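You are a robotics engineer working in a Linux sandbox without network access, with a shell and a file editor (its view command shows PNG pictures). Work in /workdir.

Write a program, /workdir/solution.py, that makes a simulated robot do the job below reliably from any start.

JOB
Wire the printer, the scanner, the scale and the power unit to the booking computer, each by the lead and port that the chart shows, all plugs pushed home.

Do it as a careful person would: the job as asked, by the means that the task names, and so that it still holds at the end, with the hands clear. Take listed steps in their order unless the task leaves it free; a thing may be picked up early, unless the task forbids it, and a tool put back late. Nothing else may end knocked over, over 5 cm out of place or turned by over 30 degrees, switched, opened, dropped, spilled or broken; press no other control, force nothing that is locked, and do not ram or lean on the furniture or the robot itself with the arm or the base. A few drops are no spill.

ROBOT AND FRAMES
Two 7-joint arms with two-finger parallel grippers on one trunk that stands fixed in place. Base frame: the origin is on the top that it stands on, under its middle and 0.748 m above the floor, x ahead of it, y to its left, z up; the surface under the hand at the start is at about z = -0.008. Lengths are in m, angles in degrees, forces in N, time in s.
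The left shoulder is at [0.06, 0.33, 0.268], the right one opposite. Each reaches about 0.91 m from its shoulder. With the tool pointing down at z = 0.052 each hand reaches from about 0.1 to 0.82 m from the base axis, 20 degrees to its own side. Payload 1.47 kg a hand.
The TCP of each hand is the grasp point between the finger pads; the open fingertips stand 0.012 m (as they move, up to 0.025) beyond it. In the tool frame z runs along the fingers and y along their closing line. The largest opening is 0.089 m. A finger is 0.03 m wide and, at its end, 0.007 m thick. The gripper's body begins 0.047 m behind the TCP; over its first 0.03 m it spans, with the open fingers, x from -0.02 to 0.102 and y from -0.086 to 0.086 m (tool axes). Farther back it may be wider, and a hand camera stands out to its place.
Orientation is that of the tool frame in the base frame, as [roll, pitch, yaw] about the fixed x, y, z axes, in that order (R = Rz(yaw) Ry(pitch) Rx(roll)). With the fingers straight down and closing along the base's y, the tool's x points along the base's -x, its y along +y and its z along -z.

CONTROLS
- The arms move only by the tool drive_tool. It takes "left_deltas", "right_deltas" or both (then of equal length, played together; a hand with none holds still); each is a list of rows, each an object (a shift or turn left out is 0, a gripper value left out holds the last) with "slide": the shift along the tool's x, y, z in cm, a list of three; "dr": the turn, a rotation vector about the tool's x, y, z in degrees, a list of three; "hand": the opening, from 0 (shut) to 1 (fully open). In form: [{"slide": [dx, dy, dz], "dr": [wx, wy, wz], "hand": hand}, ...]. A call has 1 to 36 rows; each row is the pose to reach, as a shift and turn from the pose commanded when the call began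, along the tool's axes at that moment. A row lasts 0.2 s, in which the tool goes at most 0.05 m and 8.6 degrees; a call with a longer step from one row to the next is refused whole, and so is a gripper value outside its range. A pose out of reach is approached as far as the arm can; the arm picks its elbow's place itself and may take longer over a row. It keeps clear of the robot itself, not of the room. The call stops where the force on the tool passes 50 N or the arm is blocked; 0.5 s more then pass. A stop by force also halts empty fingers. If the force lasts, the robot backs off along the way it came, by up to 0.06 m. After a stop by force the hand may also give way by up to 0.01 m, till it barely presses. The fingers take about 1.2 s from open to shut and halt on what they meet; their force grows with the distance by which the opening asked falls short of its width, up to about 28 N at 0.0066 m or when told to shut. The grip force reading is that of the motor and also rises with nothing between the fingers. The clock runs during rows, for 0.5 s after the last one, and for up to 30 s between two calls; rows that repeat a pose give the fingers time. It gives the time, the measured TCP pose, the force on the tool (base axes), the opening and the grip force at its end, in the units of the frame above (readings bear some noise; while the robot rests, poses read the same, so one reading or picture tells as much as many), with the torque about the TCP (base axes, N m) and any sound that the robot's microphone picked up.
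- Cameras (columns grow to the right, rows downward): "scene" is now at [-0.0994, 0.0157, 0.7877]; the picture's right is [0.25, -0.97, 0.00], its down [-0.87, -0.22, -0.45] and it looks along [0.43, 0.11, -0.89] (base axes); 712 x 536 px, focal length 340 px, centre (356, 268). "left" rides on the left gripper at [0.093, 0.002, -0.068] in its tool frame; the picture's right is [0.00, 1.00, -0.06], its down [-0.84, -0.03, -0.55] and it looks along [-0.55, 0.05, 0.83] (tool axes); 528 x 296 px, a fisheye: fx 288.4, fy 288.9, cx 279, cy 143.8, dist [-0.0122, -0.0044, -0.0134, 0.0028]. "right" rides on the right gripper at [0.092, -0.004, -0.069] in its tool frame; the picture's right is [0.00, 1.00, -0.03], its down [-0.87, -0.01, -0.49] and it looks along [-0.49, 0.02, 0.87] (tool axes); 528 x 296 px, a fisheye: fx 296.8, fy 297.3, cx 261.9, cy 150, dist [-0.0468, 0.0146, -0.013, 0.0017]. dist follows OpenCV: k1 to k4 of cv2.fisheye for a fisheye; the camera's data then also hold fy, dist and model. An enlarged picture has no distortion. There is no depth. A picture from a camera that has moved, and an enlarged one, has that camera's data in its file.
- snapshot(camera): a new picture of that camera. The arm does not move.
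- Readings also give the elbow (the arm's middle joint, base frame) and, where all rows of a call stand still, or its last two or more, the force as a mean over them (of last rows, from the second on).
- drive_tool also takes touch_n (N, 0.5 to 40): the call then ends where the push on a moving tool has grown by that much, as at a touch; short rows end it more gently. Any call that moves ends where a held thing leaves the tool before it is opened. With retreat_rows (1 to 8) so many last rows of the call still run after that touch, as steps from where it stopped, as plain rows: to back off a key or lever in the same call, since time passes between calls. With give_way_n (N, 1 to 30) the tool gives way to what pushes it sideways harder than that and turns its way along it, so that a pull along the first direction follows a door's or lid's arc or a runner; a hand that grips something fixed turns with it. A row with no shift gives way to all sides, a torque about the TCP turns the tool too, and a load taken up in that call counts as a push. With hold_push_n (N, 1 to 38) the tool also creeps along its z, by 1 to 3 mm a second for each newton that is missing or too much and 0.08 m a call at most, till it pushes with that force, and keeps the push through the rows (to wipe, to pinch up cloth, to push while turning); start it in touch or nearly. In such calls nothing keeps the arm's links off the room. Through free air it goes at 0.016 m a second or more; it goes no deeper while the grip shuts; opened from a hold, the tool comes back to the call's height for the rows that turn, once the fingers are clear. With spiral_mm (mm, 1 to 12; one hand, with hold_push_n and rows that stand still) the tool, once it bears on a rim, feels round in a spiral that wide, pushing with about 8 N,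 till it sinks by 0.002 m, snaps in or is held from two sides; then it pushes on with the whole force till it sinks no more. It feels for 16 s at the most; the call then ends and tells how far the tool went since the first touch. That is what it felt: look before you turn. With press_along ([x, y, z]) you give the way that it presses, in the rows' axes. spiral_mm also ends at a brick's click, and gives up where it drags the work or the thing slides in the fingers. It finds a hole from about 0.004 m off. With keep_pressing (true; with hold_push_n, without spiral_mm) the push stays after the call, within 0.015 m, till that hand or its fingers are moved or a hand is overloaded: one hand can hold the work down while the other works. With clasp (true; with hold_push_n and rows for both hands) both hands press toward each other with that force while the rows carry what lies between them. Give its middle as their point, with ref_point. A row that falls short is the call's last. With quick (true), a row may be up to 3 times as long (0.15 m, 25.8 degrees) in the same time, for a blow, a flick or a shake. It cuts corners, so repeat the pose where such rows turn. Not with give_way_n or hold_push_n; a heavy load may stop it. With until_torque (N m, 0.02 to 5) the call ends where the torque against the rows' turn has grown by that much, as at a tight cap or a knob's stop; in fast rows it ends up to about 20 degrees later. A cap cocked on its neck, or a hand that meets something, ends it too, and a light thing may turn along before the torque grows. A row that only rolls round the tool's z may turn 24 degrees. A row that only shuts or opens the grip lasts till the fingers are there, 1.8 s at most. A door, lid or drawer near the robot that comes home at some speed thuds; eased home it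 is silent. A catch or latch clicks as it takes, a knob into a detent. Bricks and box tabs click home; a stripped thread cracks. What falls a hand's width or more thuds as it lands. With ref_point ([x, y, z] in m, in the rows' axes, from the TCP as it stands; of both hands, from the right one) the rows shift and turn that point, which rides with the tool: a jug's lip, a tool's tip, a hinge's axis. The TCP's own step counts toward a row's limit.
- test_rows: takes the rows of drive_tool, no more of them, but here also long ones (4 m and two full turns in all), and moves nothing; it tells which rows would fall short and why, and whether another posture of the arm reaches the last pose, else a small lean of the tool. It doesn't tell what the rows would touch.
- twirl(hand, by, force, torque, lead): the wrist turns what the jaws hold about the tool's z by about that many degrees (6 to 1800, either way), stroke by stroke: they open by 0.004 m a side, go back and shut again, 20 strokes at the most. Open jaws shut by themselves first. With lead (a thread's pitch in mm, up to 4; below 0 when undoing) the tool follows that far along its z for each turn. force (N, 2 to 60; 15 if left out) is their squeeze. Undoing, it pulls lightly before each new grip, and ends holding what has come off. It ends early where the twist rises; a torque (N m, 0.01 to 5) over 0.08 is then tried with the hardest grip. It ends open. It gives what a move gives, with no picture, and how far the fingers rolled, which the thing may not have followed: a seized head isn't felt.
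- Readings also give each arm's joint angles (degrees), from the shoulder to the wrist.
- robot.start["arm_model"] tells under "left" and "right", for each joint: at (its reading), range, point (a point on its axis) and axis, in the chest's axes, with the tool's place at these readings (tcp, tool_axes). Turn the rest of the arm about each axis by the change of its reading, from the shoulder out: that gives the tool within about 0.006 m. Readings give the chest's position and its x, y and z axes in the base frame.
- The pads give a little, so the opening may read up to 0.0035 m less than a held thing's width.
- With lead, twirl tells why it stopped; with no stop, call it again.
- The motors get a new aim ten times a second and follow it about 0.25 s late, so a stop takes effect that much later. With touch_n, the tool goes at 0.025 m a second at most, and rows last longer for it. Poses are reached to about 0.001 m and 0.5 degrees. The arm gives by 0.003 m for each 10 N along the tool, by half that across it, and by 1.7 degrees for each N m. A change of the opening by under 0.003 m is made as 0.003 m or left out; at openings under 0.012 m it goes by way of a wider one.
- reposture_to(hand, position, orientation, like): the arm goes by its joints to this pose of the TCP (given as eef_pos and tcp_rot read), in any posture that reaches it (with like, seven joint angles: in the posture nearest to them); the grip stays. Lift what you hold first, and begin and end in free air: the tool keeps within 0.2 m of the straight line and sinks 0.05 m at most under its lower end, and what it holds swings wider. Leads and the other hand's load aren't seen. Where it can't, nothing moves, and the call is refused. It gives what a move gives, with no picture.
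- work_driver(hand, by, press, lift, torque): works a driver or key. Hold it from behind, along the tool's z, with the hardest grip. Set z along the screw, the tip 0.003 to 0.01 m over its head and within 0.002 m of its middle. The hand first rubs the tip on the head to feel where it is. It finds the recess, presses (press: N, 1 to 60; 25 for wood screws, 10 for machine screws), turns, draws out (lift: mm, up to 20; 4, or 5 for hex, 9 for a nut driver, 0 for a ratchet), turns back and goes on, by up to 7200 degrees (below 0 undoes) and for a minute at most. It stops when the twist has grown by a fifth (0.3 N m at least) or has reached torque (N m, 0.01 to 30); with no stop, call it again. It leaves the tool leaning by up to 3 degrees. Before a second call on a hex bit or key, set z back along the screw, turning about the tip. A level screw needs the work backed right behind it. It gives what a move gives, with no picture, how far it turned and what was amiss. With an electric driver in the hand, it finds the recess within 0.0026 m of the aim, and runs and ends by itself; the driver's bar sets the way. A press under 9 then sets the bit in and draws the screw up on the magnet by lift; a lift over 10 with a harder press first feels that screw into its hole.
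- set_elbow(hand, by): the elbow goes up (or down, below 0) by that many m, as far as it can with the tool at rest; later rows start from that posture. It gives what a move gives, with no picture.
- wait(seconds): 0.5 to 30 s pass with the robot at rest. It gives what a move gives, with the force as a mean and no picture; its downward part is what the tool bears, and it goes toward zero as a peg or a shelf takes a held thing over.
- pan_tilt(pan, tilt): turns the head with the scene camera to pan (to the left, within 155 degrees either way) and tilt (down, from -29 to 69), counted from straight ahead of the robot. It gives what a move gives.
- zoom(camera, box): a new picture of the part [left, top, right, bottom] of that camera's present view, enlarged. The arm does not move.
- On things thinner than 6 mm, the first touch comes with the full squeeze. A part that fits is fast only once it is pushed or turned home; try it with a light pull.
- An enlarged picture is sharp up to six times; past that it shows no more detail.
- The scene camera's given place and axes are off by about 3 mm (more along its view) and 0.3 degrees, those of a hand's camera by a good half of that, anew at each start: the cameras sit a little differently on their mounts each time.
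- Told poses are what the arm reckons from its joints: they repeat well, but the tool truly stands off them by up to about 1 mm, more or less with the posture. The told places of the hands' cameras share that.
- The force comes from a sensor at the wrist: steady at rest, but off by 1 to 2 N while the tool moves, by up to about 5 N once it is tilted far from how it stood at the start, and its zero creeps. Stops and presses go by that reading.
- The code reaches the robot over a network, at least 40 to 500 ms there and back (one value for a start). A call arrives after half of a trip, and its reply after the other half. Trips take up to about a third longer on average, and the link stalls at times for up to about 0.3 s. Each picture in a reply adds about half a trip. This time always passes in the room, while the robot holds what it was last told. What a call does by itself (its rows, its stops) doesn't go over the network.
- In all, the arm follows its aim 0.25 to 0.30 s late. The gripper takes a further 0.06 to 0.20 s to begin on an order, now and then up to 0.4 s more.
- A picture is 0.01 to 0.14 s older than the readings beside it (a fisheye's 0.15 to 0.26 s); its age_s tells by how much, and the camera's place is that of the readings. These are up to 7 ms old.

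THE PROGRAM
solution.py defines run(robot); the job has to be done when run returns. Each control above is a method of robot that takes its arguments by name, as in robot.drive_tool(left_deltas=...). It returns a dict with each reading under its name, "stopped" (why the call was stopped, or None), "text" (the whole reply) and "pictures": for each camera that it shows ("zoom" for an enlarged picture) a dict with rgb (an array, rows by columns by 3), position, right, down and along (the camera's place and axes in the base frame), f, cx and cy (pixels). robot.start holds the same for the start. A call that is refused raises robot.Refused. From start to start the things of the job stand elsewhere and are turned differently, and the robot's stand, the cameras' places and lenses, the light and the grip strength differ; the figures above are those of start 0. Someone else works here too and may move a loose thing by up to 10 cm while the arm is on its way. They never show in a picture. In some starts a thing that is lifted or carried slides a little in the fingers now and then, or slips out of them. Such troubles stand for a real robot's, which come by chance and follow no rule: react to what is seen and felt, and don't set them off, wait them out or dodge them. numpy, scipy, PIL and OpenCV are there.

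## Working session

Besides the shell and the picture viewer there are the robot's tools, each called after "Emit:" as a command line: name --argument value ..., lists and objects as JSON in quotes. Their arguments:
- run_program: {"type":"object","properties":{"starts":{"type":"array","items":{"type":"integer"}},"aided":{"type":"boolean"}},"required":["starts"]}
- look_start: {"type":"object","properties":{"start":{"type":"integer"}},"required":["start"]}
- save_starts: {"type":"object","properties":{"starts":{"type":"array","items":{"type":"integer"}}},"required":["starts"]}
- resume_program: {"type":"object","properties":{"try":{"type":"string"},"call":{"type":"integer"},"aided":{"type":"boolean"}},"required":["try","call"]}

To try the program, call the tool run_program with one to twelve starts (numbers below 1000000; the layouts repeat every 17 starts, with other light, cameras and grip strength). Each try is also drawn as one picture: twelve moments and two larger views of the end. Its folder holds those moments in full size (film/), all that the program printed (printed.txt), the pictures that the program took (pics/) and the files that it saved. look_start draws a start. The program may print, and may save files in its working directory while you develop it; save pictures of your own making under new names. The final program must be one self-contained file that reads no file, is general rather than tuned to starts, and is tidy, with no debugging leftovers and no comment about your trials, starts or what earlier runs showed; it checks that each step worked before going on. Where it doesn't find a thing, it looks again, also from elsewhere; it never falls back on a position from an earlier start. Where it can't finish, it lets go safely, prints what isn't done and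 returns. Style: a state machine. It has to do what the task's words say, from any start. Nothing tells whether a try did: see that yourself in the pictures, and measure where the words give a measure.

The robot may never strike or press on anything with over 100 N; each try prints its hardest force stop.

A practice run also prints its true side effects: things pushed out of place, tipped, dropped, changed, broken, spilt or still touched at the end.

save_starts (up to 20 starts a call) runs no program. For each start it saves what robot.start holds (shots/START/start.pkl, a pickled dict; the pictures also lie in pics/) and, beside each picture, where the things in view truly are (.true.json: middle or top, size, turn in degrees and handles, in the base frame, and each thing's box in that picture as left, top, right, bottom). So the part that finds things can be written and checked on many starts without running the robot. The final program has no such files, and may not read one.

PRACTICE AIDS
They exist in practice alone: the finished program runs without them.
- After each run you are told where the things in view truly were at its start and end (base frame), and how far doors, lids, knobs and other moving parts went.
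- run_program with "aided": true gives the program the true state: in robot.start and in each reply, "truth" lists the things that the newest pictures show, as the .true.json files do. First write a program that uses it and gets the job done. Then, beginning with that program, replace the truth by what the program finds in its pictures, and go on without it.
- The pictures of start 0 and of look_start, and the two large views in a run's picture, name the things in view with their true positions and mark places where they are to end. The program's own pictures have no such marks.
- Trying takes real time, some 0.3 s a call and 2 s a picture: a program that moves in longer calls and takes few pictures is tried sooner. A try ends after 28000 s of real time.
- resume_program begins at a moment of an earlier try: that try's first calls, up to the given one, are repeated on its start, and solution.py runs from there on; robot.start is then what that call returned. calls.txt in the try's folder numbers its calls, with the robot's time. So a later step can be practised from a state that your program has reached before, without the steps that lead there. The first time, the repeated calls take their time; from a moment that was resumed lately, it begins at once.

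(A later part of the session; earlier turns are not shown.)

View /workdir/tmp/m0.png

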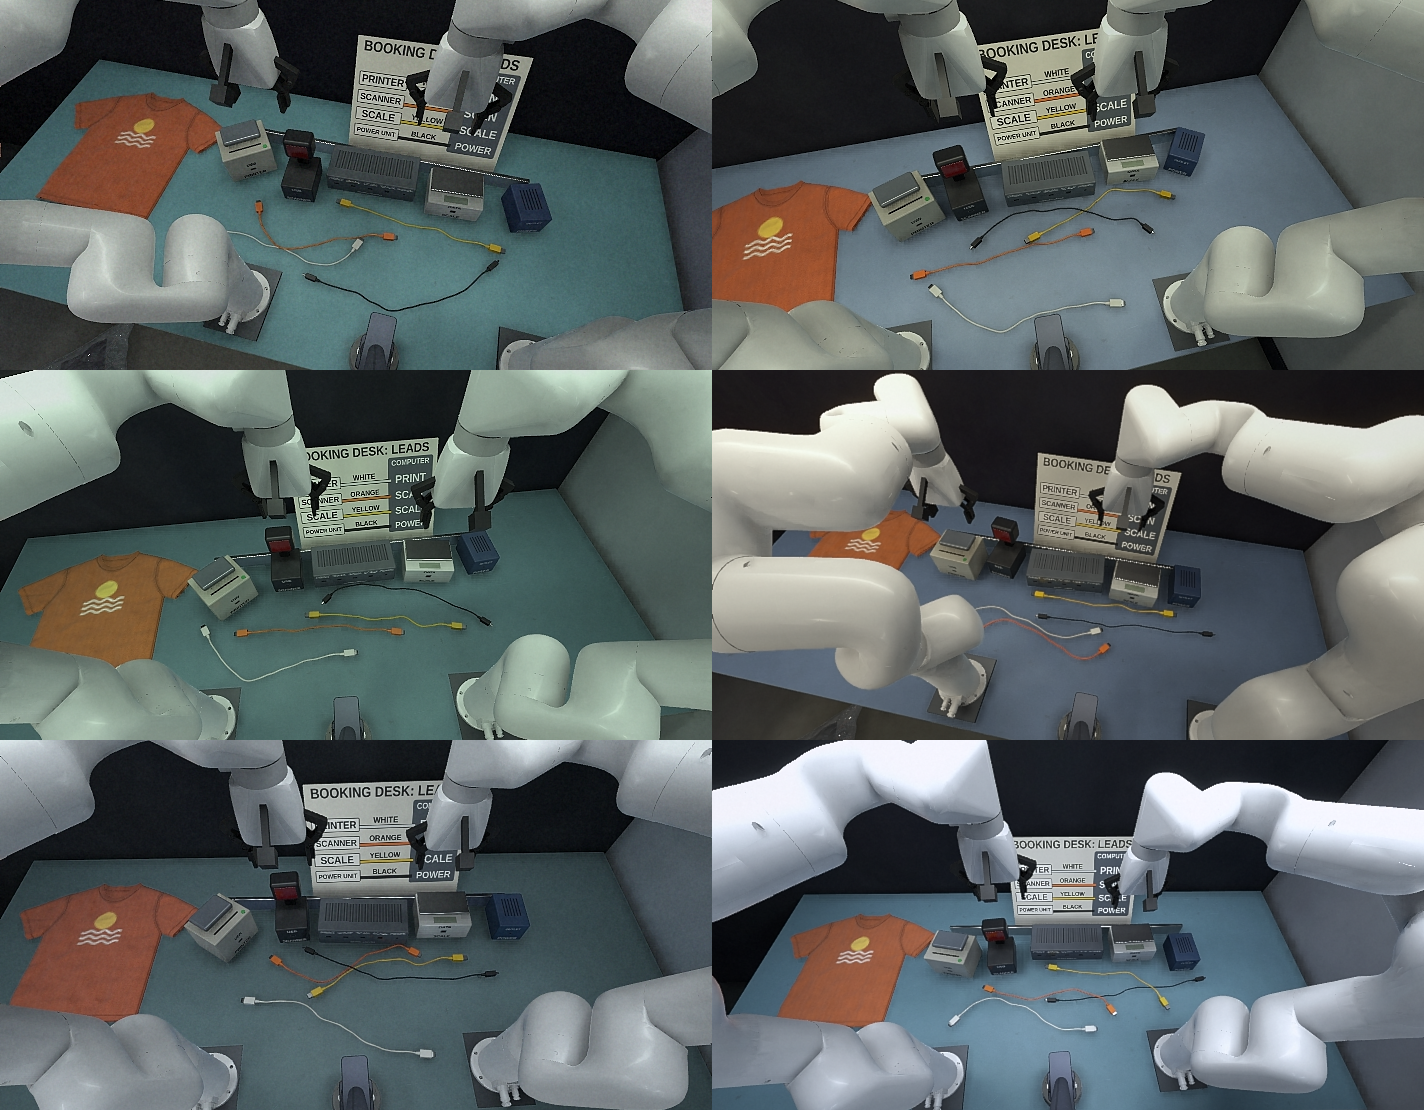

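View /workdir/tmp/m1.png

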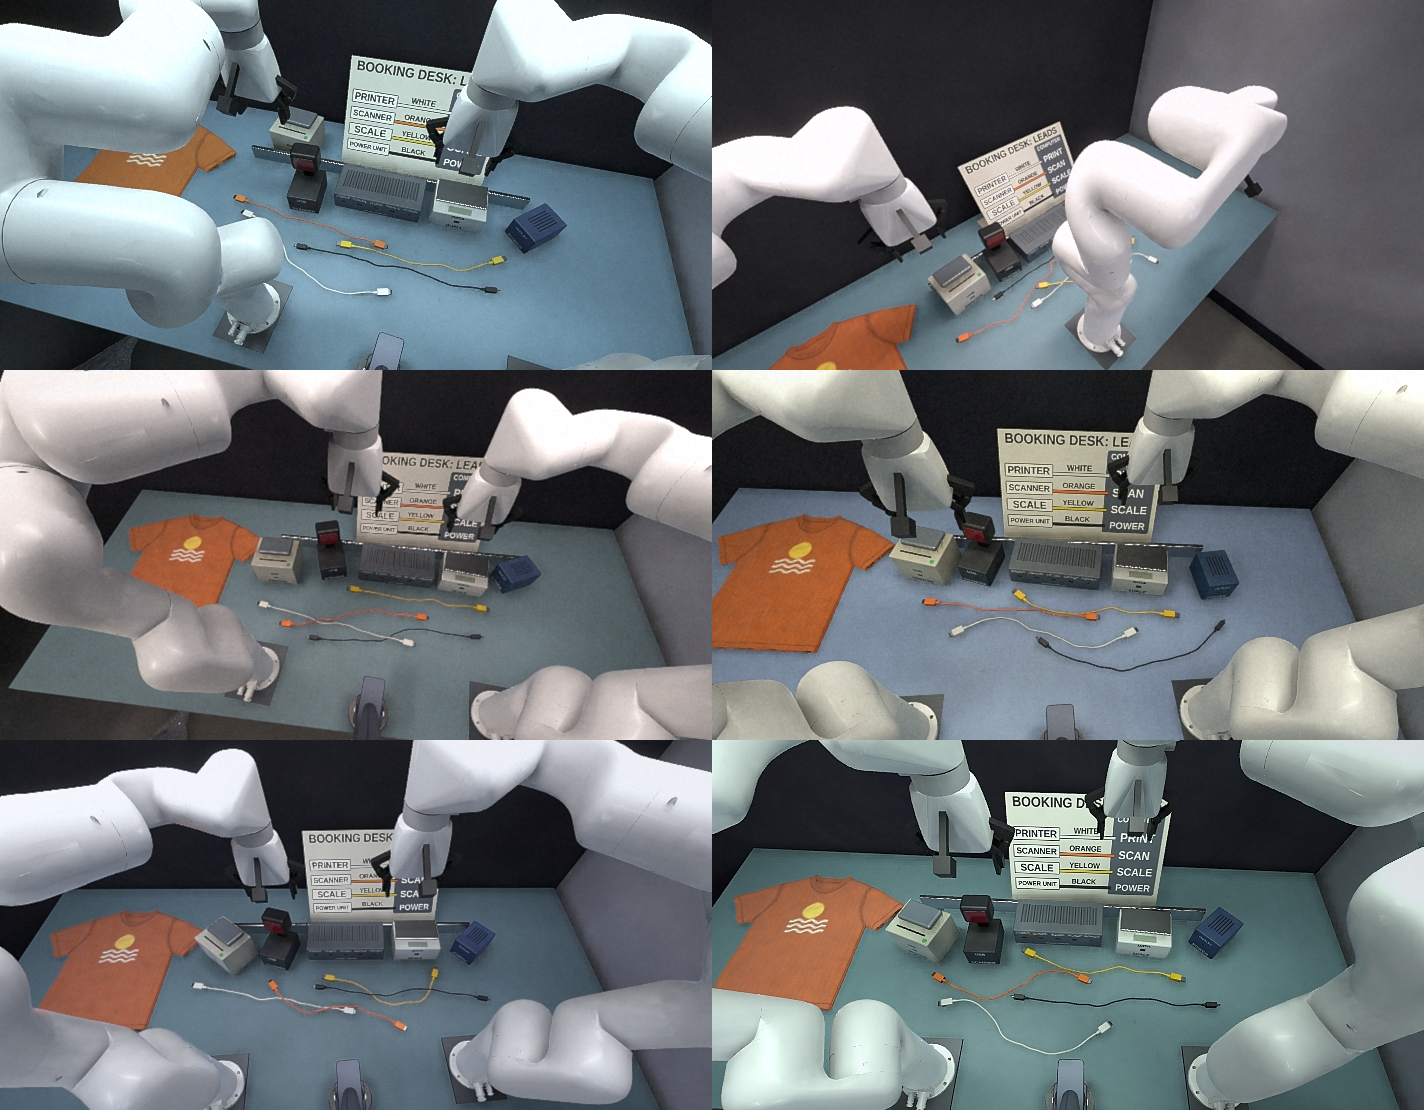

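View /workdir/tmp/m2.png

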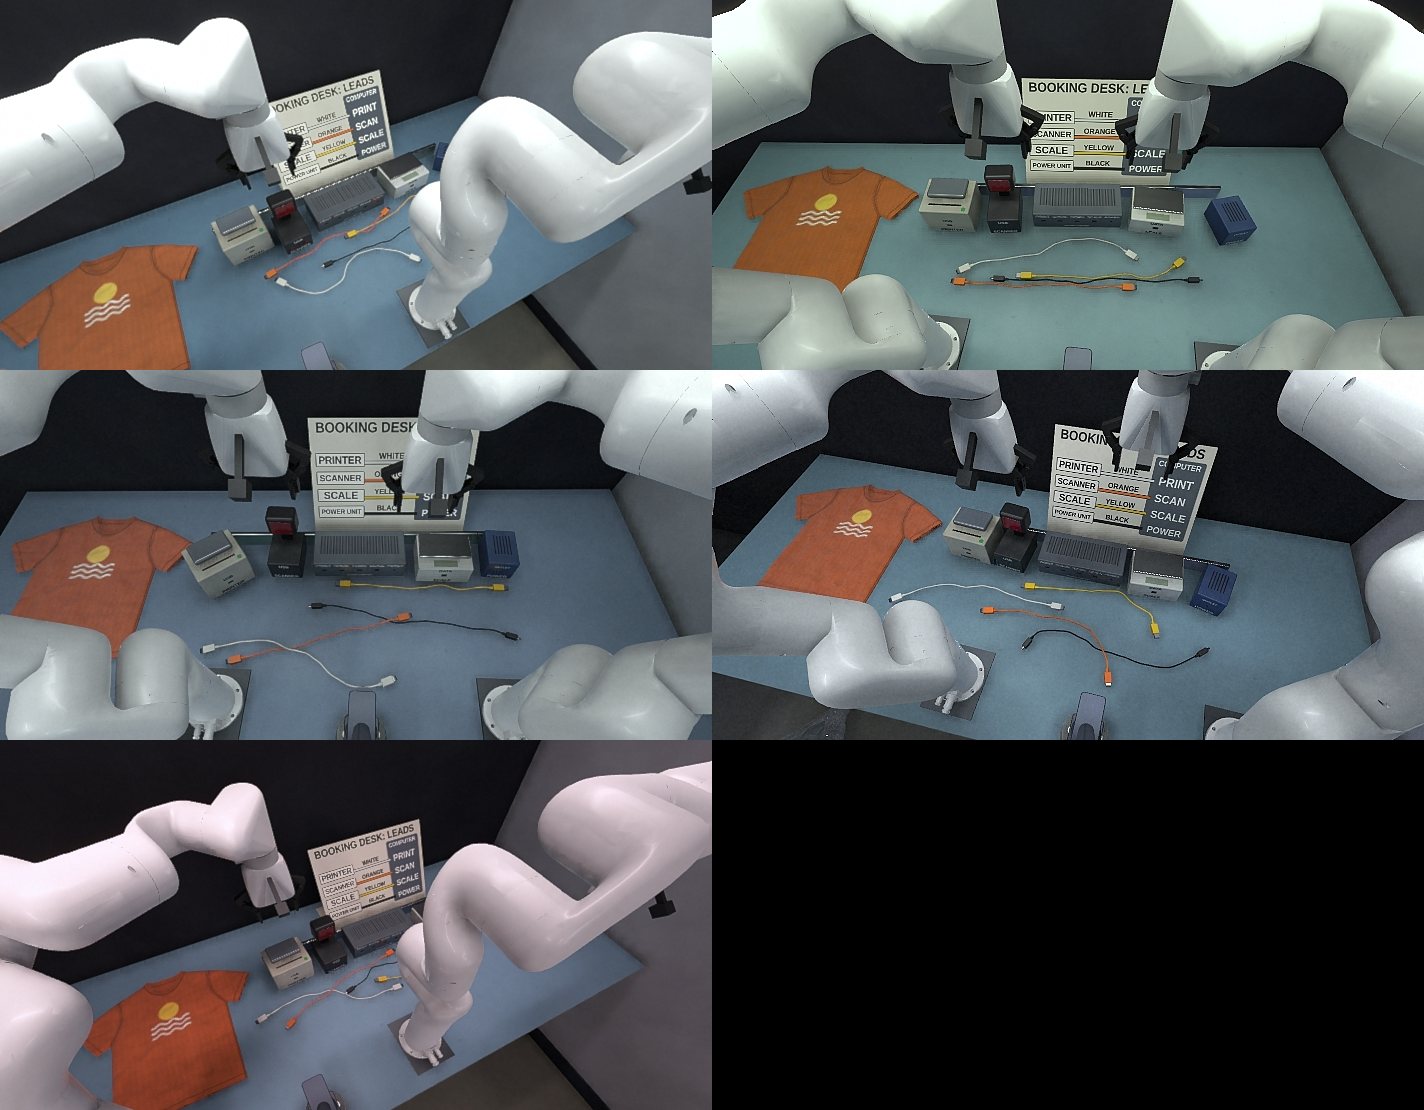

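```bash
cd /workdir; cat > tmp/truth.py <<'E'
import json,pickle
for i in range(17):
    th={}
    for c in ('scene','left','right'):
        for t in json.load(open(f'shots/{i}/pics/000_{c}.true.json'))['things']:
            th[(t['name'],tuple(t['centre']))]=t
    d=pickle.load(open(f'shots/{i}/start.pkl','rb'))
    print(i,d['left_eef_pos'],d['right_eef_pos'],d['left_tcp_rot'],d['right_tcp_rot'],d['left_joint angles'],d['right_joint angles'],d['head pan, tilt'],d['pictures']['scene']['position'],d['pictures']['scene']['f'])
    for k,t in sorted(th.items()):
        if 'lead' in t['name']: continue
        print('   ',t['name'],t['centre'],t.get('size'),t.get('yaw'),t.get('tilt'),t.get('foot_top_z'),[ (a,b) for a,b in t.items() if a not in('name','centre','size','yaw','tilt','foot_top_z','box')])
E
python3 tmp/truth.py | head -150
```

```text
0 [0.3418, 0.3121, 0.3433] [0.3901, -0.0295, 0.3292] [-180.0, -0.1, 180.0] [180.0, 0.0, -180.0] [64.4, -53.1, -35.3, 129.1, -27.8, 97.4, -142.4] [36.9, -6.4, 5.0, 107.3, 0.6, 79.1, -138.2] [14.5, 63.4] [-0.0994  0.0157  0.7877] 339.6
    black plug [0.144, 0.191, -0.002] [0.013, 0.013, 0.048] -8.0 90 [-0.008, 0.005] []
    black plug [0.287, -0.236, -0.002] [0.013, 0.013, 0.048] -128.0 90 [-0.008, 0.005] []
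    booking computer [0.469, 0.112, 0.024] [0.24, 0.11, 0.064] -87.0 0 [-0.008, 0.056] []
    desk scale [0.454, -0.111, 0.027] [0.14, 0.11, 0.071] -86.0 0 [-0.008, 0.063] []
    desk scanner [0.403, 0.295, 0.075] [0.085, 0.11, 0.166] -85.0 0 [-0.008, 0.158] []
    orange plug [0.299, 0.388, -0.003] [0.018, 0.011, 0.047] -63.0 90 [-0.008, 0.003] []
    orange plug [0.302, 0.031, -0.003] [0.018, 0.011, 0.047] -173.0 90 [-0.008, 0.003] []
    waybill printer [0.442, 0.469, 0.047] [0.13, 0.11, 0.111] -54.0 0 [-0.008, 0.103] []
    white plug [0.209, 0.526, -0.003] [0.018, 0.011, 0.047] -9.0 90 [-0.008, 0.003] []
    white plug [0.259, 0.104, -0.003] [0.018, 0.011, 0.047] -110.0 90 [-0.008, 0.003] []
    yellow plug [0.335, -0.239, -0.001] [0.017, 0.014, 0.051] 175.0 90 [-0.008, 0.006] []
    yellow plug [0.37, 0.167, -0.001] [0.017, 0.014, 0.051] -5.0 90 [-0.008, 0.006] []
1 [0.3837, 0.0809, 0.3662] [0.345, -0.1854, 0.3599] [-179.9, 0.1, -179.9] [-180.0, 0.0, 180.0] [48.9, -13.5, -9.7, 108.3, -2.3, 84.9, -140.3] [60.8, -34.2, -23.6, 123.0, -13.0, 88.9, -138.8] [-10.8, 63.5] [-0.0986 -0.0117  0.7875] 340.6
    black plug [0.276, -0.292, 0.004] [0.013, 0.013, 0.048] 126.0 90 [-0.003, 0.01] []
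    black plug [0.318, 0.148, 0.004] [0.013, 0.013, 0.048] 41.0 90 [-0.003, 0.01] []
    booking computer [0.462, -0.062, 0.029] [0.24, 0.11, 0.064] -91.0 0 [-0.003, 0.061] []
    desk scale [0.483, -0.291, 0.033] [0.14, 0.11, 0.071] -92.0 0 [-0.003, 0.068] []
    desk scanner [0.45, 0.161, 0.08] [0.085, 0.11, 0.166] -79.0 0 [-0.003, 0.163] []
    orange plug [0.256, 0.29, 0.003] [0.018, 0.011, 0.047] 5.0 90 [-0.003, 0.008] []
    orange plug [0.295, -0.132, 0.003] [0.018, 0.011, 0.047] -175.0 90 [-0.003, 0.008] []
    waybill printer [0.431, 0.303, 0.053] [0.13, 0.11, 0.111] -66.0 0 [-0.003, 0.108] []
    white plug [0.099, -0.161, 0.003] [0.018, 0.011, 0.047] 169.0 90 [-0.003, 0.008] []
    white plug [0.206, 0.252, 0.003] [0.018, 0.011, 0.047] -51.0 90 [-0.003, 0.008] []
    yellow plug [0.305, 0.003, 0.004] [0.017, 0.014, 0.051] 21.0 90 [-0.003, 0.011] []
    yellow plug [0.366, -0.372, 0.004] [0.017, 0.014, 0.051] 151.0 90 [-0.003, 0.011] []
2 [0.3814, 0.0882, 0.3543] [0.3265, -0.2168, 0.3627] [179.9, 0.1, 179.8] [-180.0, 0.0, -180.0] [48.8, -14.9, -10.0, 111.4, -2.7, 83.3, -140.7] [59.8, -40.8, -23.4, 126.0, -15.1, 92.2, -138.9] [-4.0, 60.8] [-0.0944 -0.0046  0.7906] 313.6
    black plug [0.281, -0.398, 0.006] [0.013, 0.013, 0.048] 137.0 90 [-0.001, 0.012] []
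    black plug [0.384, 0.042, 0.006] [0.013, 0.013, 0.048] 47.0 90 [-0.001, 0.012] []
    booking computer [0.488, -0.039, 0.031] [0.24, 0.11, 0.064] -86.0 0 [-0.001, 0.063] []
    desk scale [0.479, -0.261, 0.035] [0.14, 0.11, 0.071] -95.0 0 [-0.001, 0.07] []
    desk scanner [0.475, 0.155, 0.082] [0.085, 0.11, 0.166] -86.0 0 [-0.001, 0.165] []
    orange plug [0.267, -0.145, 0.005] [0.018, 0.011, 0.047] 169.0 90 [-0.001, 0.01] []
    orange plug [0.29, 0.275, 0.005] [0.018, 0.011, 0.047] 2.0 90 [-0.001, 0.01] []
    waybill printer [0.413, 0.326, 0.055] [0.13, 0.11, 0.111] -49.0 0 [-0.001, 0.11] []
    white plug [0.212, -0.013, 0.005] [0.018, 0.011, 0.047] -177.0 90 [-0.001, 0.01] []
    white plug [0.3, 0.377, 0.005] [0.018, 0.011, 0.047] -60.0 90 [-0.001, 0.01] []
    yellow plug [0.271, -0.315, 0.006] [0.017, 0.014, 0.051] 169.0 90 [-0.001, 0.013] []
    yellow plug [0.333, 0.081, 0.006] [0.017, 0.014, 0.051] -2.0 90 [-0.001, 0.013] []
3 [0.3958, 0.4084, 0.2725] [0.4627, -0.0056, 0.2668] [-180.0, -0.1, -180.0] [-180.0, 0.0, 180.0] [-40.2, -28.2, 22.5, 134.1, 10.9, 72.7, 156.6] [25.8, 8.1, 14.0, 101.0, -2.0, 71.2, -139.7] [12.1, 60.2] [-0.0951  0.0139  0.7913] 294.5
    black plug [0.302, 0.171, -0.003] [0.013, 0.013, 0.048] 5.0 90 [-0.01, 0.003] []
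    black plug [0.347, -0.32, -0.003] [0.013, 0.013, 0.048] -175.0 90 [-0.01, 0.003] []
    desk scale [0.461, -0.088, 0.026] [0.14, 0.11, 0.071] -93.0 0 [-0.01, 0.061] []
    desk scanner [0.475, 0.335, 0.073] [0.085, 0.11, 0.166] -98.0 0 [-0.01, 0.156] []
    orange plug [0.216, 0.348, -0.004] [0.018, 0.011, 0.047] 51.0 90 [-0.01, 0.001] []
    orange plug [0.237, -0.027, -0.004] [0.018, 0.011, 0.047] -128.0 90 [-0.01, 0.001] []
    waybill printer [0.444, 0.48, 0.046] [0.13, 0.11, 0.111] -94.0 0 [-0.01, 0.101] []
    white plug [0.234, 0.429, -0.004] [0.018, 0.011, 0.047] 48.0 90 [-0.01, 0.001] []
    white plug [0.286, 0.006, -0.004] [0.018, 0.011, 0.047] -153.0 90 [-0.01, 0.001] []
    wiring chart [0.635, 0.06, 0.123] [0.42, 0.165, 0.265] -90.0 0 [-0.01, 0.256] []
    yellow plug [0.375, 0.202, -0.003] [0.017, 0.014, 0.051] 2.0 90 [-0.01, 0.004] []
    yellow plug [0.391, -0.204, -0.003] [0.017, 0.014, 0.051] -178.0 90 [-0.01, 0.004] []
4 [0.3759, 0.1097, 0.353] [0.416, -0.2027, 0.2882] [180.0, 0.0, 180.0] [-180.0, 0.0, 179.9] [51.4, -18.6, -13.6, 114.6, -4.3, 83.4, -141.0] [65.4, -25.7, -38.1, 126.0, -16.1, 75.3, -145.6] [-3.1, 63.1] [-0.097  -0.0034  0.788 ] 335.6
    black plug [0.293, -0.367, 0.006] [0.013, 0.013, 0.048] -176.0 90 [0.0, 0.013] []
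    black plug [0.391, 0.105, 0.006] [0.013, 0.013, 0.048] -30.0 90 [0.0, 0.013] []
    booking computer [0.462, -0.044, 0.032] [0.24, 0.11, 0.064] -95.0 0 [0.0, 0.064] []
    desk scale [0.468, -0.26, 0.035] [0.14, 0.11, 0.071] -92.0 0 [0.0, 0.071] []
    desk scanner [0.479, 0.149, 0.083] [0.085, 0.11, 0.166] -87.0 0 [0.0, 0.166] []
    orange plug [0.366, 0.195, 0.005] [0.018, 0.011, 0.047] -39.0 90 [0.0, 0.011] []
    orange plug [0.371, -0.176, 0.005] [0.018, 0.011, 0.047] 145.0 90 [0.0, 0.011] []
    white plug [0.094, -0.167, 0.005] [0.018, 0.011, 0.047] 172.0 90 [0.0, 0.011] []
    white plug [0.252, 0.255, 0.005] [0.018, 0.011, 0.047] -7.0 90 [0.0, 0.011] []
    wiring chart [0.64, -0.117, 0.133] [0.42, 0.165, 0.265] -91.0 0 [0.0, 0.265] []
    yellow plug [0.265, 0.087, 0.007] [0.017, 0.014, 0.051] 27.0 90 [0.0, 0.014] []
    yellow plug [0.345, -0.292, 0.007] [0.017, 0.014, 0.051] 178.0 90 [0.0, 0.014] []
5 [0.3778, 0.1038, 0.3498] [0.407, -0.2203, 0.2655] [180.0, 0.0, -180.0] [179.7, 0.2, -179.7] [51.1, -17.5, -13.1, 114.3, -3.9, 82.8, -140.9] [64.8, -29.7, -39.6, 131.8, -19.2, 72.6, -145.3] [-4.8, 61.4] [-0.0952 -0.0055  0.79  ] 271.5
    black plug [0.263, 0.014, 0.0] [0.013, 0.013, 0.048] -6.0 90 [-0.006, 0.007] []
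    black plug [0.299, -0.477, 0.0] [0.013, 0.013, 0.048] -172.0 90 [-0.006, 0.007] []
    booking computer [0.465, -0.05, 0.026] [0.24, 0.11, 0.064] -94.0 0 [-0.006, 0.058] []
    desk scale [0.442, -0.269, 0.029] [0.14, 0.11, 0.071] -90.0 0 [-0.006, 0.065] []
    desk scanner [0.425, 0.169, 0.077] [0.085, 0.11, 0.166] -88.0 0 [-0.006, 0.16] []
    orange plug [0.218, -0.169, -0.001] [0.018, 0.011, 0.047] 119.0 90 [-0.006, 0.005] []
    orange plug [0.319, 0.214, -0.001] [0.018, 0.011, 0.047] -26.0 90 [-0.006, 0.005] []
    power unit [0.391, -0.428, 0.029] [0.08, 0.11, 0.07] -91.0 0 [-0.006, 0.064] []
    white plug [0.16, -0.095, -0.001] [0.018, 0.011, 0.047] 178.0 90 [-0.006, 0.005] []
    white plug [0.22, 0.311, -0.001] [0.018, 0.011, 0.047] 47.0 90 [-0.006, 0.005] []
    yellow plug [0.226, -0.338, 0.001] [0.017, 0.014, 0.051] 111.0 90 [-0.006, 0.008] []
    yellow plug [0.381, 0.006, 0.001] [0.017, 0.014, 0.051] -16.0 90 [-0.006, 0.008] []
6 [0.3772, 0.379, 0.3162] [0.3902, -0.0382, 0.2984] [180.0, 0.0, -180.0] [-180.0, 0.1, -180.0] [-37.3, -33.9, 21.4, 130.6, 11.9, 81.6, 158.9] [36.6, -7.6, 4.6, 113.6, 0.5, 73.8, -139.0] [18.3, 60.9] [-0.0977  0.0206  0.7905] 333.5
    black plug [0.249, 0.285, 0.003] [0.013, 0.013, 0.048] 7.0 90 [-0.004, 0.009] []
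    black plug [0.284, -0.206, 0.003] [0.013, 0.013, 0.048] -168.0 90 [-0.004, 0.009] []
    booking computer [0.465, 0.134, 0.028] [0.24, 0.11, 0.064] -86.0 0 [-0.004, 0.06] []
    desk scale [0.49, -0.083, 0.032] [0.14, 0.11, 0.071] -86.0 0 [-0.004, 0.067] []
    desk scanner [0.41, 0.331, 0.079] [0.085, 0.11, 0.166] -83.0 0 [-0.004, 0.162] []
    orange plug [0.321, 0.092, 0.002] [0.018, 0.011, 0.047] 178.0 90 [-0.004, 0.007] []
    orange plug [0.339, 0.514, 0.002] [0.018, 0.011, 0.047] -2.0 90 [-0.004, 0.007] []
    waybill printer [0.588, 0.432, 0.052] [0.13, 0.11, 0.111] -93.0 0 [-0.004, 0.107] []
    white plug [0.194, 0.047, 0.002] [0.018, 0.011, 0.047] -160.0 90 [-0.004, 0.007] []
    white plug [0.298, 0.469, 0.002] [0.018, 0.011, 0.047] -5.0 90 [-0.004, 0.007] []
    yellow plug [0.291, 0.178, 0.003] [0.017, 0.014, 0.051] 8.0 90 [-0.004, 0.01] []
    yellow plug [0.371, -0.212, 0.003] [0.017, 0.014, 0.051] -144.0 90 [-0.004, 0.01] []
7 [0.3855, -0.069, 0.3283] [0.0681, -0.7299, 0.2757] [180.0, -0.1, -180.0] [179.9, -0.1, -179.7] [44.3, 7.2, 7.1, 91.8, -0.9, 81.1, -128.5] [-87.0, -14.8, -1.5, 124.5, -0.5, 70.5, 91.4] [-42.3, 50.9] [-0.1037 -0.0513  0.803 ] 276.7
    black plug [0.348, -0.173, 0.006] [0.013, 0.013, 0.048] 1.0 90 [-0.001, 0.012] []
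    black plug [0.36, -0.667, 0.006] [0.013, 0.013, 0.048] -179.0 90 [-0.001, 0.012] []
    desk scale [0.439, -0.658, 0.035] [0.14, 0.11, 0.071] -90.0 0 [-0.001, 0.07] []
    desk scanner [0.434, -0.251, 0.082] [0.085, 0.11, 0.166] -96.0 0 [-0.001, 0.165] []
    orange plug [0.302, -0.028, 0.005] [0.018, 0.011, 0.047] -17.0 90 [-0.001, 0.01] []
    orange plug [0.328, -0.418, 0.005] [0.018, 0.011, 0.047] 179.0 89 [-0.001, 0.011] []
    power unit [0.389, -0.842, 0.034] [0.08, 0.11, 0.07] -101.0 0 [-0.001, 0.069] []
    waybill printer [0.435, -0.103, 0.055] [0.13, 0.11, 0.111] -86.0 0 [-0.001, 0.11] []
    white plug [0.107, -0.646, 0.005] [0.018, 0.011, 0.047] 104.0 90 [-0.001, 0.01] []
    white plug [0.246, -0.249, 0.005] [0.018, 0.011, 0.047] -5.0 90 [-0.001, 0.01] []
    yellow plug [0.209, -0.657, 0.006] [0.017, 0.014, 0.051] -147.0 90 [-0.001, 0.013] []
    yellow plug [0.282, -0.3, 0.006] [0.017, 0.014, 0.051] -31.0 90 [-0.001, 0.013] []
8 [0.377, 0.1064, 0.3481] [0.4322, -0.1672, 0.2746] [180.0, 0.0, -179.9] [180.0, 0.0, 179.9] [51.2, -18.0, -13.3, 115.0, -4.1, 82.6, -140.9] [66.4, -17.8, -37.9, 123.3, -11.5, 71.2, -146.4] [11.3, 62.4] [-0.0974  0.0125  0.7888] 278.6
    black plug [0.18, 0.197, 0.004] [0.013, 0.013, 0.048] 3.0 90 [-0.002, 0.011] []
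    black plug [0.276, -0.279, 0.004] [0.013, 0.013, 0.048] -170.0 90 [-0.002, 0.011] []
    booking computer [0.47, -0.012, 0.03] [0.24, 0.11, 0.064] -87.0 0 [-0.002, 0.062] []
    desk scale [0.475, -0.227, 0.033] [0.14, 0.11, 0.071] -92.0 0 [-0.002, 0.069] []
    desk scanner [0.449, 0.203, 0.081] [0.085, 0.11, 0.166] -69.0 0 [-0.002, 0.164] []
    orange plug [0.209, 0.29, 0.003] [0.018, 0.011, 0.047] 6.0 89 [-0.002, 0.009] []
    orange plug [0.311, -0.113, 0.003] [0.018, 0.011, 0.047] -177.0 90 [-0.002, 0.009] []
    white plug [0.218, -0.081, 0.003] [0.018, 0.011, 0.047] 175.0 90 [-0.002, 0.009] []
    white plug [0.259, 0.38, 0.003] [0.018, 0.011, 0.047] -5.0 90 [-0.002, 0.009] []
    wiring chart [0.644, -0.063, 0.13] [0.42, 0.165, 0.265] -84.0 0 [-0.002, 0.263] []
    yellow plug [0.368, 0.11, 0.005] [0.017, 0.014, 0.051] 1.0 90 [-0.002, 0.012] []
    yellow plug [0.376, -0.297, 0.005] [0.017, 0.014, 0.051] -179.0 90 [-0.002, 0.012] []
9 [0.337, 0.2001, 0.349] [0.4205, -0.1933, 0.3096] [179.8, 0.1, 180.0] [180.0, 0.0, -180.0] [51.7, -35.7, -18.3, 126.9, -10.7, 87.5, -142.8] [65.6, -23.8, -37.1, 121.6, -14.4, 78.2, -146.0] [-3.8, 60.4] [-0.0939 -0.0044  0.7911] 345.2
    black plug [0.253, 0.033, 0.006] [0.013, 0.013, 0.048] -42.0 90 [0.0, 0.013] []
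    black plug [0.273, -0.416, 0.006] [0.013, 0.013, 0.048] -139.0 90 [0.0, 0.013] []
    booking computer [0.473, -0.011, 0.032] [0.24, 0.11, 0.064] -101.0 0 [0.0, 0.064] []
    desk scale [0.438, -0.231, 0.035] [0.14, 0.11, 0.071] -101.0 0 [0.0, 0.071] []
    desk scanner [0.492, 0.192, 0.083] [0.085, 0.11, 0.166] -111.0 0 [0.0, 0.166] []
    orange plug [0.318, -0.092, 0.005] [0.018, 0.011, 0.047] 172.0 90 [0.0, 0.011] []
    orange plug [0.387, 0.326, 0.005] [0.018, 0.011, 0.047] -9.0 90 [0.0, 0.011] []
    white plug [0.267, -0.184, 0.005] [0.018, 0.011, 0.047] -155.0 90 [0.0, 0.011] []
    white plug [0.297, 0.246, 0.005] [0.018, 0.011, 0.047] 26.0 90 [0.0, 0.011] []
    wiring chart [0.631, -0.082, 0.132] [0.42, 0.165, 0.265] -96.0 0 [0.0, 0.265] []
    yellow plug [0.312, -0.295, 0.007] [0.017, 0.014, 0.051] 169.0 90 [0.0, 0.014] []
    yellow plug [0.393, 0.092, 0.007] [0.017, 0.014, 0.051] -44.0 90 [0.0, 0.014] []
10 [0.4374, 0.1501, 0.2813] [0.3599, -0.1553, 0.35] [-180.0, 0.0, 180.0] [-179.9, 0.0, 179.9] [38.8, -11.7, -12.2, 120.3, -2.6, 71.2, -152.3] [61.3, -28.1, -23.3, 120.9, -10.9, 85.4, -138.5] [-4.9, 60.5] [-0.0941 -0.0056  0.791 ] 292.5
    black plug [0.25, -0.415, 0.0] [0.013, 0.013, 0.048] 162.0 90 [-0.006, 0.007] []
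    black plug [0.326, 0.069, 0.0] [0.013, 0.013, 0.048] -8.0 90 [-0.006, 0.007] []
    booking computer [0.474, -0.02, 0.026] [0.24, 0.11, 0.064] -94.0 0 [-0.006, 0.058] []
    desk scale [0.458, -0.242, 0.029] [0.14, 0.11, 0.071] -94.0 0 [-0.006, 0.065] []
    desk scanner [0.458, 0.187, 0.077] [0.085, 0.11, 0.166] -111.0 0 [-0.006, 0.16] []
    orange plug [0.184, -0.154, -0.001] [0.018, 0.011, 0.047] 144.0 90 [-0.006, 0.005] []
    orange plug [0.342, 0.21, -0.001] [0.018, 0.011, 0.047] -59.0 90 [-0.007, 0.005] []
    waybill printer [0.471, 0.347, 0.049] [0.13, 0.11, 0.111] -133.0 0 [-0.006, 0.105] []
    white plug [0.241, -0.013, -0.001] [0.018, 0.011, 0.047] 165.0 90 [-0.006, 0.005] []
    white plug [0.359, 0.435, -0.001] [0.018, 0.011, 0.047] -15.0 90 [-0.006, 0.005] []
    yellow plug [0.346, -0.29, 0.001] [0.017, 0.014, 0.051] -114.0 90 [-0.006, 0.008] []
    yellow plug [0.354, 0.039, 0.001] [0.017, 0.014, 0.051] -15.0 90 [-0.006, 0.008] []
11 [0.3457, 0.184, 0.3621] [0.4848, -0.0971, 0.3241] [179.9, 0.0, -180.0] [180.0, 0.0, -180.0] [72.0, -36.9, -30.3, 122.0, -17.7, 91.0, -133.4] [23.8, 1.0, 5.0, 100.0, -0.1, 79.0, -151.2] [2.0, 62.6] [-0.0964  0.0023  0.7887] 335.9
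    black plug [0.25, -0.351, -0.001] [0.013, 0.013, 0.048] -179.0 90 [-0.008, 0.005] []
    black plug [0.255, 0.138, -0.001] [0.013, 0.013, 0.048] -5.0 90 [-0.008, 0.005] []
    booking computer [0.474, 0.045, 0.024] [0.24, 0.11, 0.064] -92.0 0 [-0.008, 0.056] []
    desk scale [0.445, -0.187, 0.028] [0.14, 0.11, 0.071] -95.0 0 [-0.008, 0.063] []
    desk scanner [0.406, 0.244, 0.075] [0.085, 0.11, 0.166] -90.0 0 [-0.008, 0.158] []
    orange plug [0.305, 0.356, -0.002] [0.018, 0.011, 0.047] -29.0 90 [-0.008, 0.003] []
```

```bash
cd /workdir; python3 tmp/truth.py | tail -n +151 | sed 's/\[0.0[0-9]*, 0.0[0-9]*, 0.0[45][0-9]*\] //; s/ \[\]$//'
```

```text
    orange plug [0.314, -0.026, -0.002] 157.0 90 [-0.008, 0.003]
    white plug [0.18, -0.078, -0.002] -142.0 90 [-0.008, 0.003]
    white plug [0.235, 0.321, -0.002] 14.0 90 [-0.008, 0.003]
    wiring chart [0.629, -0.024, 0.125] [0.42, 0.165, 0.265] -91.0 0 [-0.008, 0.258]
    yellow plug [0.325, -0.271, -0.001] 165.0 90 [-0.008, 0.006]
    yellow plug [0.388, 0.122, -0.001] -26.0 90 [-0.008, 0.006]
12 [0.3884, -0.0484, 0.3211] [0.0685, -0.7307, 0.3129] [-180.0, 0.0, 180.0] [180.0, 0.0, 180.0] [45.5, 4.3, 3.7, 96.6, -0.3, 79.2, -130.7] [-85.8, -15.3, -2.7, 118.8, -0.7, 76.4, 91.8] [-24.2, 58.7] [-0.0978 -0.028   0.7931] 299.0
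    black plug [0.297, -0.121, 0.002] 2.0 90 [-0.004, 0.009]
    black plug [0.315, -0.614, 0.002] -178.0 90 [-0.004, 0.009]
    booking computer [0.476, -0.251, 0.028] [0.24, 0.11, 0.064] -86.0 0 [-0.004, 0.06]
    desk scanner [0.432, -0.059, 0.079] [0.085, 0.11, 0.166] -85.0 0 [-0.004, 0.162]
    orange plug [0.336, 0.04, 0.001] 12.0 90 [-0.004, 0.007]
    orange plug [0.397, -0.36, 0.001] -155.0 90 [-0.004, 0.007]
    waybill printer [0.467, 0.077, 0.051] [0.13, 0.11, 0.111] -83.0 0 [-0.004, 0.107]
    white plug [0.21, -0.362, 0.001] 130.0 90 [-0.004, 0.007]
    white plug [0.297, 0.021, 0.001] -51.0 90 [-0.004, 0.007]
    wiring chart [0.663, -0.288, 0.129] [0.42, 0.165, 0.265] -86.0 0 [-0.004, 0.261]
    yellow plug [0.362, -0.225, 0.003] 3.0 90 [-0.004, 0.01]
    yellow plug [0.364, -0.612, 0.003] 143.0 90 [-0.004, 0.01]
13 [0.3506, 0.1743, 0.3584] [0.3747, -0.114, 0.3352] [-179.9, -0.1, 180.0] [-180.0, 0.0, 180.0] [51.2, -30.1, -16.7, 122.1, -8.2, 87.0, -142.9] [53.5, -19.7, -15.7, 118.3, -5.3, 80.8, -140.5] [5.9, 59.0] [-0.0926  0.007   0.7927] 342.3
    black plug [0.25, 0.216, 0.0] 3.0 90 [-0.007, 0.006]
    black plug [0.296, -0.275, 0.0] -175.0 90 [-0.007, 0.006]
    booking computer [0.481, 0.038, 0.025] [0.24, 0.11, 0.064] -85.0 0 [-0.007, 0.057]
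    desk scale [0.48, -0.18, 0.029] [0.14, 0.11, 0.071] -93.0 0 [-0.007, 0.064]
    desk scanner [0.443, 0.233, 0.076] [0.085, 0.11, 0.166] -83.0 0 [-0.007, 0.159]
    orange plug [0.233, 0.314, -0.001] 1.0 90 [-0.007, 0.004]
    orange plug [0.26, -0.109, -0.001] -176.0 90 [-0.007, 0.004]
    waybill printer [0.434, 0.376, 0.049] [0.13, 0.11, 0.111] -87.0 0 [-0.007, 0.104]
    white plug [0.271, 0.31, -0.001] 35.0 90 [-0.007, 0.004]
    white plug [0.353, -0.117, -0.001] 148.0 90 [-0.007, 0.004]
    yellow plug [0.265, 0.15, 0.0] 6.0 90 [-0.007, 0.007]
    yellow plug [0.341, -0.241, 0.0] -137.0 90 [-0.007, 0.007]
14 [0.3491, 0.1772, 0.3616] [0.3777, -0.1039, 0.3083] [-180.0, 0.0, 180.0] [-180.0, 0.0, 180.0] [72.1, -35.4, -30.4, 121.3, -17.0, 90.2, -133.6] [50.1, -17.8, -12.6, 121.4, -4.0, 76.1, -141.0] [2.5, 62.5] [-0.0963  0.0028  0.7888] 345.0
    black plug [0.249, -0.362, 0.0] 162.0 90 [-0.006, 0.007]
    black plug [0.315, 0.124, 0.0] 6.0 90 [-0.006, 0.007]
    booking computer [0.465, 0.02, 0.026] [0.24, 0.11, 0.064] -88.0 0 [-0.006, 0.058]
    desk scale [0.457, -0.202, 0.029] [0.14, 0.11, 0.071] -89.0 0 [-0.006, 0.065]
    desk scanner [0.454, 0.212, 0.077] [0.085, 0.11, 0.166] -91.0 0 [-0.006, 0.16]
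    orange plug [0.164, 0.306, -0.001] 18.0 90 [-0.006, 0.005]
    orange plug [0.292, -0.098, -0.001] -162.0 90 [-0.006, 0.005]
    white plug [0.125, -0.057, -0.001] -156.0 90 [-0.006, 0.005]
    white plug [0.188, 0.374, -0.001] 18.0 90 [-0.006, 0.005]
    wiring chart [0.632, -0.059, 0.126] [0.42, 0.165, 0.265] -88.0 0 [-0.006, 0.259]
    yellow plug [0.383, 0.056, 0.001] 0.0 90 [-0.006, 0.008]
    yellow plug [0.386, -0.351, 0.001] -180.0 90 [-0.006, 0.008]
15 [0.3709, 0.2761, 0.344] [0.4625, 0.0064, 0.3644] [180.0, 0.0, -180.0] [-180.0, 0.0, -179.9] [50.7, -37.5, -28.3, 126.1, -16.7, 88.0, -151.9] [30.7, 10.3, 10.5, 82.1, -1.9, 87.8, -138.9] [14.0, 62.1] [-0.0977  0.0155  0.7891] 324.2
    black plug [0.186, 0.194, 0.003] 67.0 90 [-0.004, 0.009]
    black plug [0.272, -0.25, 0.003] -137.0 90 [-0.004, 0.009]
    desk scale [0.456, -0.098, 0.032] [0.14, 0.11, 0.071] -86.0 0 [-0.004, 0.067]
    desk scanner [0.449, 0.307, 0.079] [0.085, 0.11, 0.166] -96.0 0 [-0.004, 0.162]
    orange plug [0.147, -0.027, 0.002] 105.0 89 [-0.004, 0.008]
    orange plug [0.251, 0.325, 0.002] 15.0 90 [-0.004, 0.007]
    waybill printer [0.455, 0.434, 0.052] [0.13, 0.11, 0.111] -93.0 0 [-0.004, 0.107]
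    white plug [0.226, 0.587, 0.002] 41.0 90 [-0.004, 0.007]
    white plug [0.308, 0.15, 0.002] -178.0 90 [-0.004, 0.007]
    wiring chart [0.639, 0.039, 0.129] [0.42, 0.165, 0.265] -89.0 0 [-0.004, 0.262]
    yellow plug [0.304, -0.123, 0.003] 111.0 90 [-0.004, 0.01]
    yellow plug [0.352, 0.239, 0.003] 8.0 90 [-0.004, 0.01]
16 [0.4545, -0.088, 0.2836] [0.0684, -0.7301, 0.3383] [-179.9, 0.0, 179.9] [179.9, 0.1, 180.0] [42.0, 19.6, 5.8, 82.7, -1.9, 77.7, -132.2] [-86.6, -15.1, -1.9, 114.5, -0.4, 80.7, 91.7] [-27.4, 58.1] [-0.0989 -0.0316  0.7937] 275.1
    black plug [0.299, -0.218, 0.007] 12.0 90 [0.0, 0.013]
    black plug [0.307, -0.696, 0.006] 178.0 90 [0.0, 0.013]
    booking computer [0.458, -0.407, 0.032] [0.24, 0.11, 0.064] -91.0 0 [0.0, 0.064]
    desk scanner [0.446, -0.21, 0.083] [0.085, 0.11, 0.166] -87.0 0 [0.0, 0.166]
    orange plug [0.277, -0.003, 0.005] 28.0 90 [0.0, 0.011]
    orange plug [0.371, -0.41, 0.005] -171.0 90 [0.0, 0.011]
    waybill printer [0.458, -0.069, 0.055] [0.13, 0.11, 0.111] -87.0 0 [0.0, 0.111]
    white plug [0.238, -0.359, 0.005] 175.0 90 [0.0, 0.011]
    white plug [0.331, 0.07, 0.005] 11.0 90 [0.0, 0.011]
    yellow plug [0.277, -0.724, 0.007] -162.0 90 [0.0, 0.014]
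    yellow plug [0.286, -0.329, 0.007] -17.0 90 [0.0, 0.014]
```

Emit:
look_start --start 6

```text
time_s: 0.0
left_eef_pos: [0.3772, 0.379, 0.3162]
left_tcp_rot: [180.0, 0.0, -180.0]
left_ft_force: [0.0, 0.0, 0.0]
left_moment: [0.0, 0.0, 0.0]
left_finger_gap: 0.0888
left_grip_force: 0.0
left_joint angles: [-37.3, -33.9, 21.4, 130.6, 11.9, 81.6, 158.9]
left_elbow: [-0.026, 0.2399, 0.5389]
right_eef_pos: [0.3902, -0.0382, 0.2984]
right_tcp_rot: [-180.0, 0.1, -180.0]
right_ft_force: [0.0, 0.0, 0.0]
right_moment: [0.0, 0.0, 0.0]
right_finger_gap: 0.0888
right_grip_force: 0.1
right_joint angles: [36.6, -7.6, 4.6, 113.6, 0.5, 73.8, -139.0]
right_elbow: [0.068, -0.319, 0.5648]
chest position: [-0.0001, -0.0, 0.268]
chest axes: [[1.0, 0.0002, 0.0], [-0.0002, 1.0, 0.0], [0.0, 0.0, 1.0]]
head pan, tilt: [18.3, 60.9]
pictures: runs/002_start6/pics/000_scene.png, runs/002_start6/pics/000_right.png, runs/002_start6/pics/000_left.png
```

View /workdir/runs/002_start6/pics/000_scene.png

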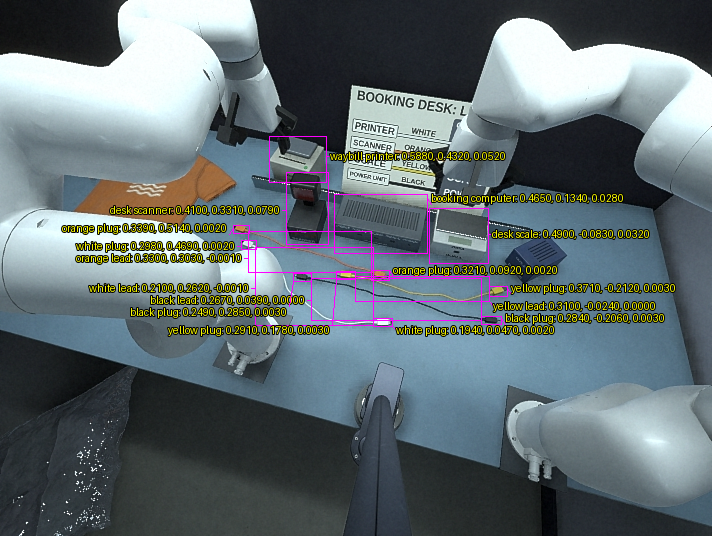

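```bash
cd /workdir; mkdir -p dev; cat > dev/base.py <<'E'
import numpy as np, cv2, pickle, time
from scipy.spatial.transform import Rotation as Rot
def rotz(a): return Rot.from_euler('z',a,degrees=True).as_matrix()
def roty(a): return Rot.from_euler('y',a,degrees=True).as_matrix()
def rotx(a): return Rot.from_euler('x',a,degrees=True).as_matrix()
DOWN=np.diag([-1.,1,-1])
def project(p,P):
    P=np.atleast_2d(P)-p['position']
    x,y,z=P@p['right'],P@p['down'],P@p['along']
    if p.get('model')=='fisheye':
        r=np.hypot(x,y); th=np.arctan2(r,z); k=p['dist']
        d=th*(1+k[0]*th**2+k[1]*th**4+k[2]*th**6+k[3]*th**8)/np.maximum(r,1e-9)
        return np.stack([p['cx']+p['f']*x*d,p['cy']+p['fy']*y*d],1)
    return np.stack([p['cx']+p['f']*x/z,p['cy']+p.get('fy',p['f'])*y/z],1)
class B:
    def __init__(s,robot): s.r=robot; s.s=robot.start; s.n=0
    def pose(s,h): return np.array(s.s[h+'_eef_pos']),Rot.from_euler('xyz',s.s[h+'_tcp_rot'],degrees=True).as_matrix()
    def move(s,h,p=None,R=None,hand=None,step=0.04,hold=1,**kw):
        p0,R0=s.pose(h)
        if p is None:p=p0
        if R is None:R=R0
        d=R0.T@(np.array(p)-p0); w=Rot.from_matrix(R0.T@R).as_rotvec(degrees=True)
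        n=int(max(1,np.ceil(np.linalg.norm(d)/step),np.ceil(np.linalg.norm(w)/7.5)))
        rows=[{'slide':list(d*100*(i+1)/n),'dr':list(w*(i+1)/n)} for i in range(n)]
        rows+=[dict(rows[-1]) for _ in range(hold)]
        if hand is not None:
            for r in rows:r['hand']=hand
        s.s=s.r.drive_tool(**{h+'_deltas':rows},**kw)
        print('move',h,np.round(p,4),'->',s.s[h+'_eef_pos'],s.s[h+'_tcp_rot'],s.s[h+'_ft_force'],s.s[h+'_finger_gap'],s.s['stopped'],s.s[h+'_joint angles'],list(s.s.get('pictures',{})))
        return s.s
    def snap(s,c,name=None):
        r=s.r.snapshot(camera=c); p=r['pictures'][c]; s.save(r,name); return p
    def save(s,r,name):
        if name: pickle.dump(r,open(name+'.pkl','wb'))
    def zoom(s,c,view,P,k,name=None):
        u,v=project(view,P)[0]; H,W=view['rgb'].shape[:2]; w,h=W/k/2,H/k/2
        u=np.clip(u,w,W-w);v=np.clip(v,h,H-h)
        r=s.r.zoom(camera=c,box=[int(u-w),int(v-h),int(u+w),int(v+h)]); s.save(r,name); return r['pictures']['zoom']
E
cat dev/base.py > solution.py; cat >> solution.py <<'E'
def run(robot):
    b=B(robot)
    print(robot.start.get('truth'))
    r=b.move('left',[0.2,0.55,0.35]); print(r['text']); print(r.keys())
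    b.move('right',[0.2,-0.5,0.35])
    v=b.snap('scene','scene')
    for P in ([0.414,0.112,0.024],[0.40,-0.111,0.027],[0.35,0.295,0.03],[0.40,0.44,0.04],[0.41,-0.33,0.03],[0.6,0.05,0.15],[0.28,0.07,0],[0.31,-0.237,0]):
        z=b.zoom('scene',v,P,6 if P[0]<0.55 else 3)
        print({k:(x if k!='rgb' else x.shape) for k,x in z.items()})
    r=robot.zoom(camera='scene',box=[330,190,430,240]); print(r['text'],r['pictures']['zoom']['rgb'].shape,r.get('truth'))
    r=robot.zoom(camera='scene',box=[330,190,380,240]); print(r['text'],r['pictures']['zoom']['rgb'].shape)
    b.move('right',[0.28,0.1,0.2])
    b.move('right',[0.33,0.11,0.09],roty(-25)@DOWN)
    v=b.snap('right','r1')
    for y in (0.03,0.08,0.13,0.18):
        z=b.zoom('right',v,[0.414,y,0.024],4)
        print({k:(x if k!='rgb' else x.shape) for k,x in z.items()})
    for P in ([0.259,0.104,-0.003],[0.302,0.031,-0.003],[0.335,-0.239,0],[0.287,-0.236,0]):
        b.move('right',np.array(P)+[0.03,0,0.06],DOWN)
        v=b.snap('right')
        b.zoom('right',v,P,2.5)
E
```

```text
(no output)
```

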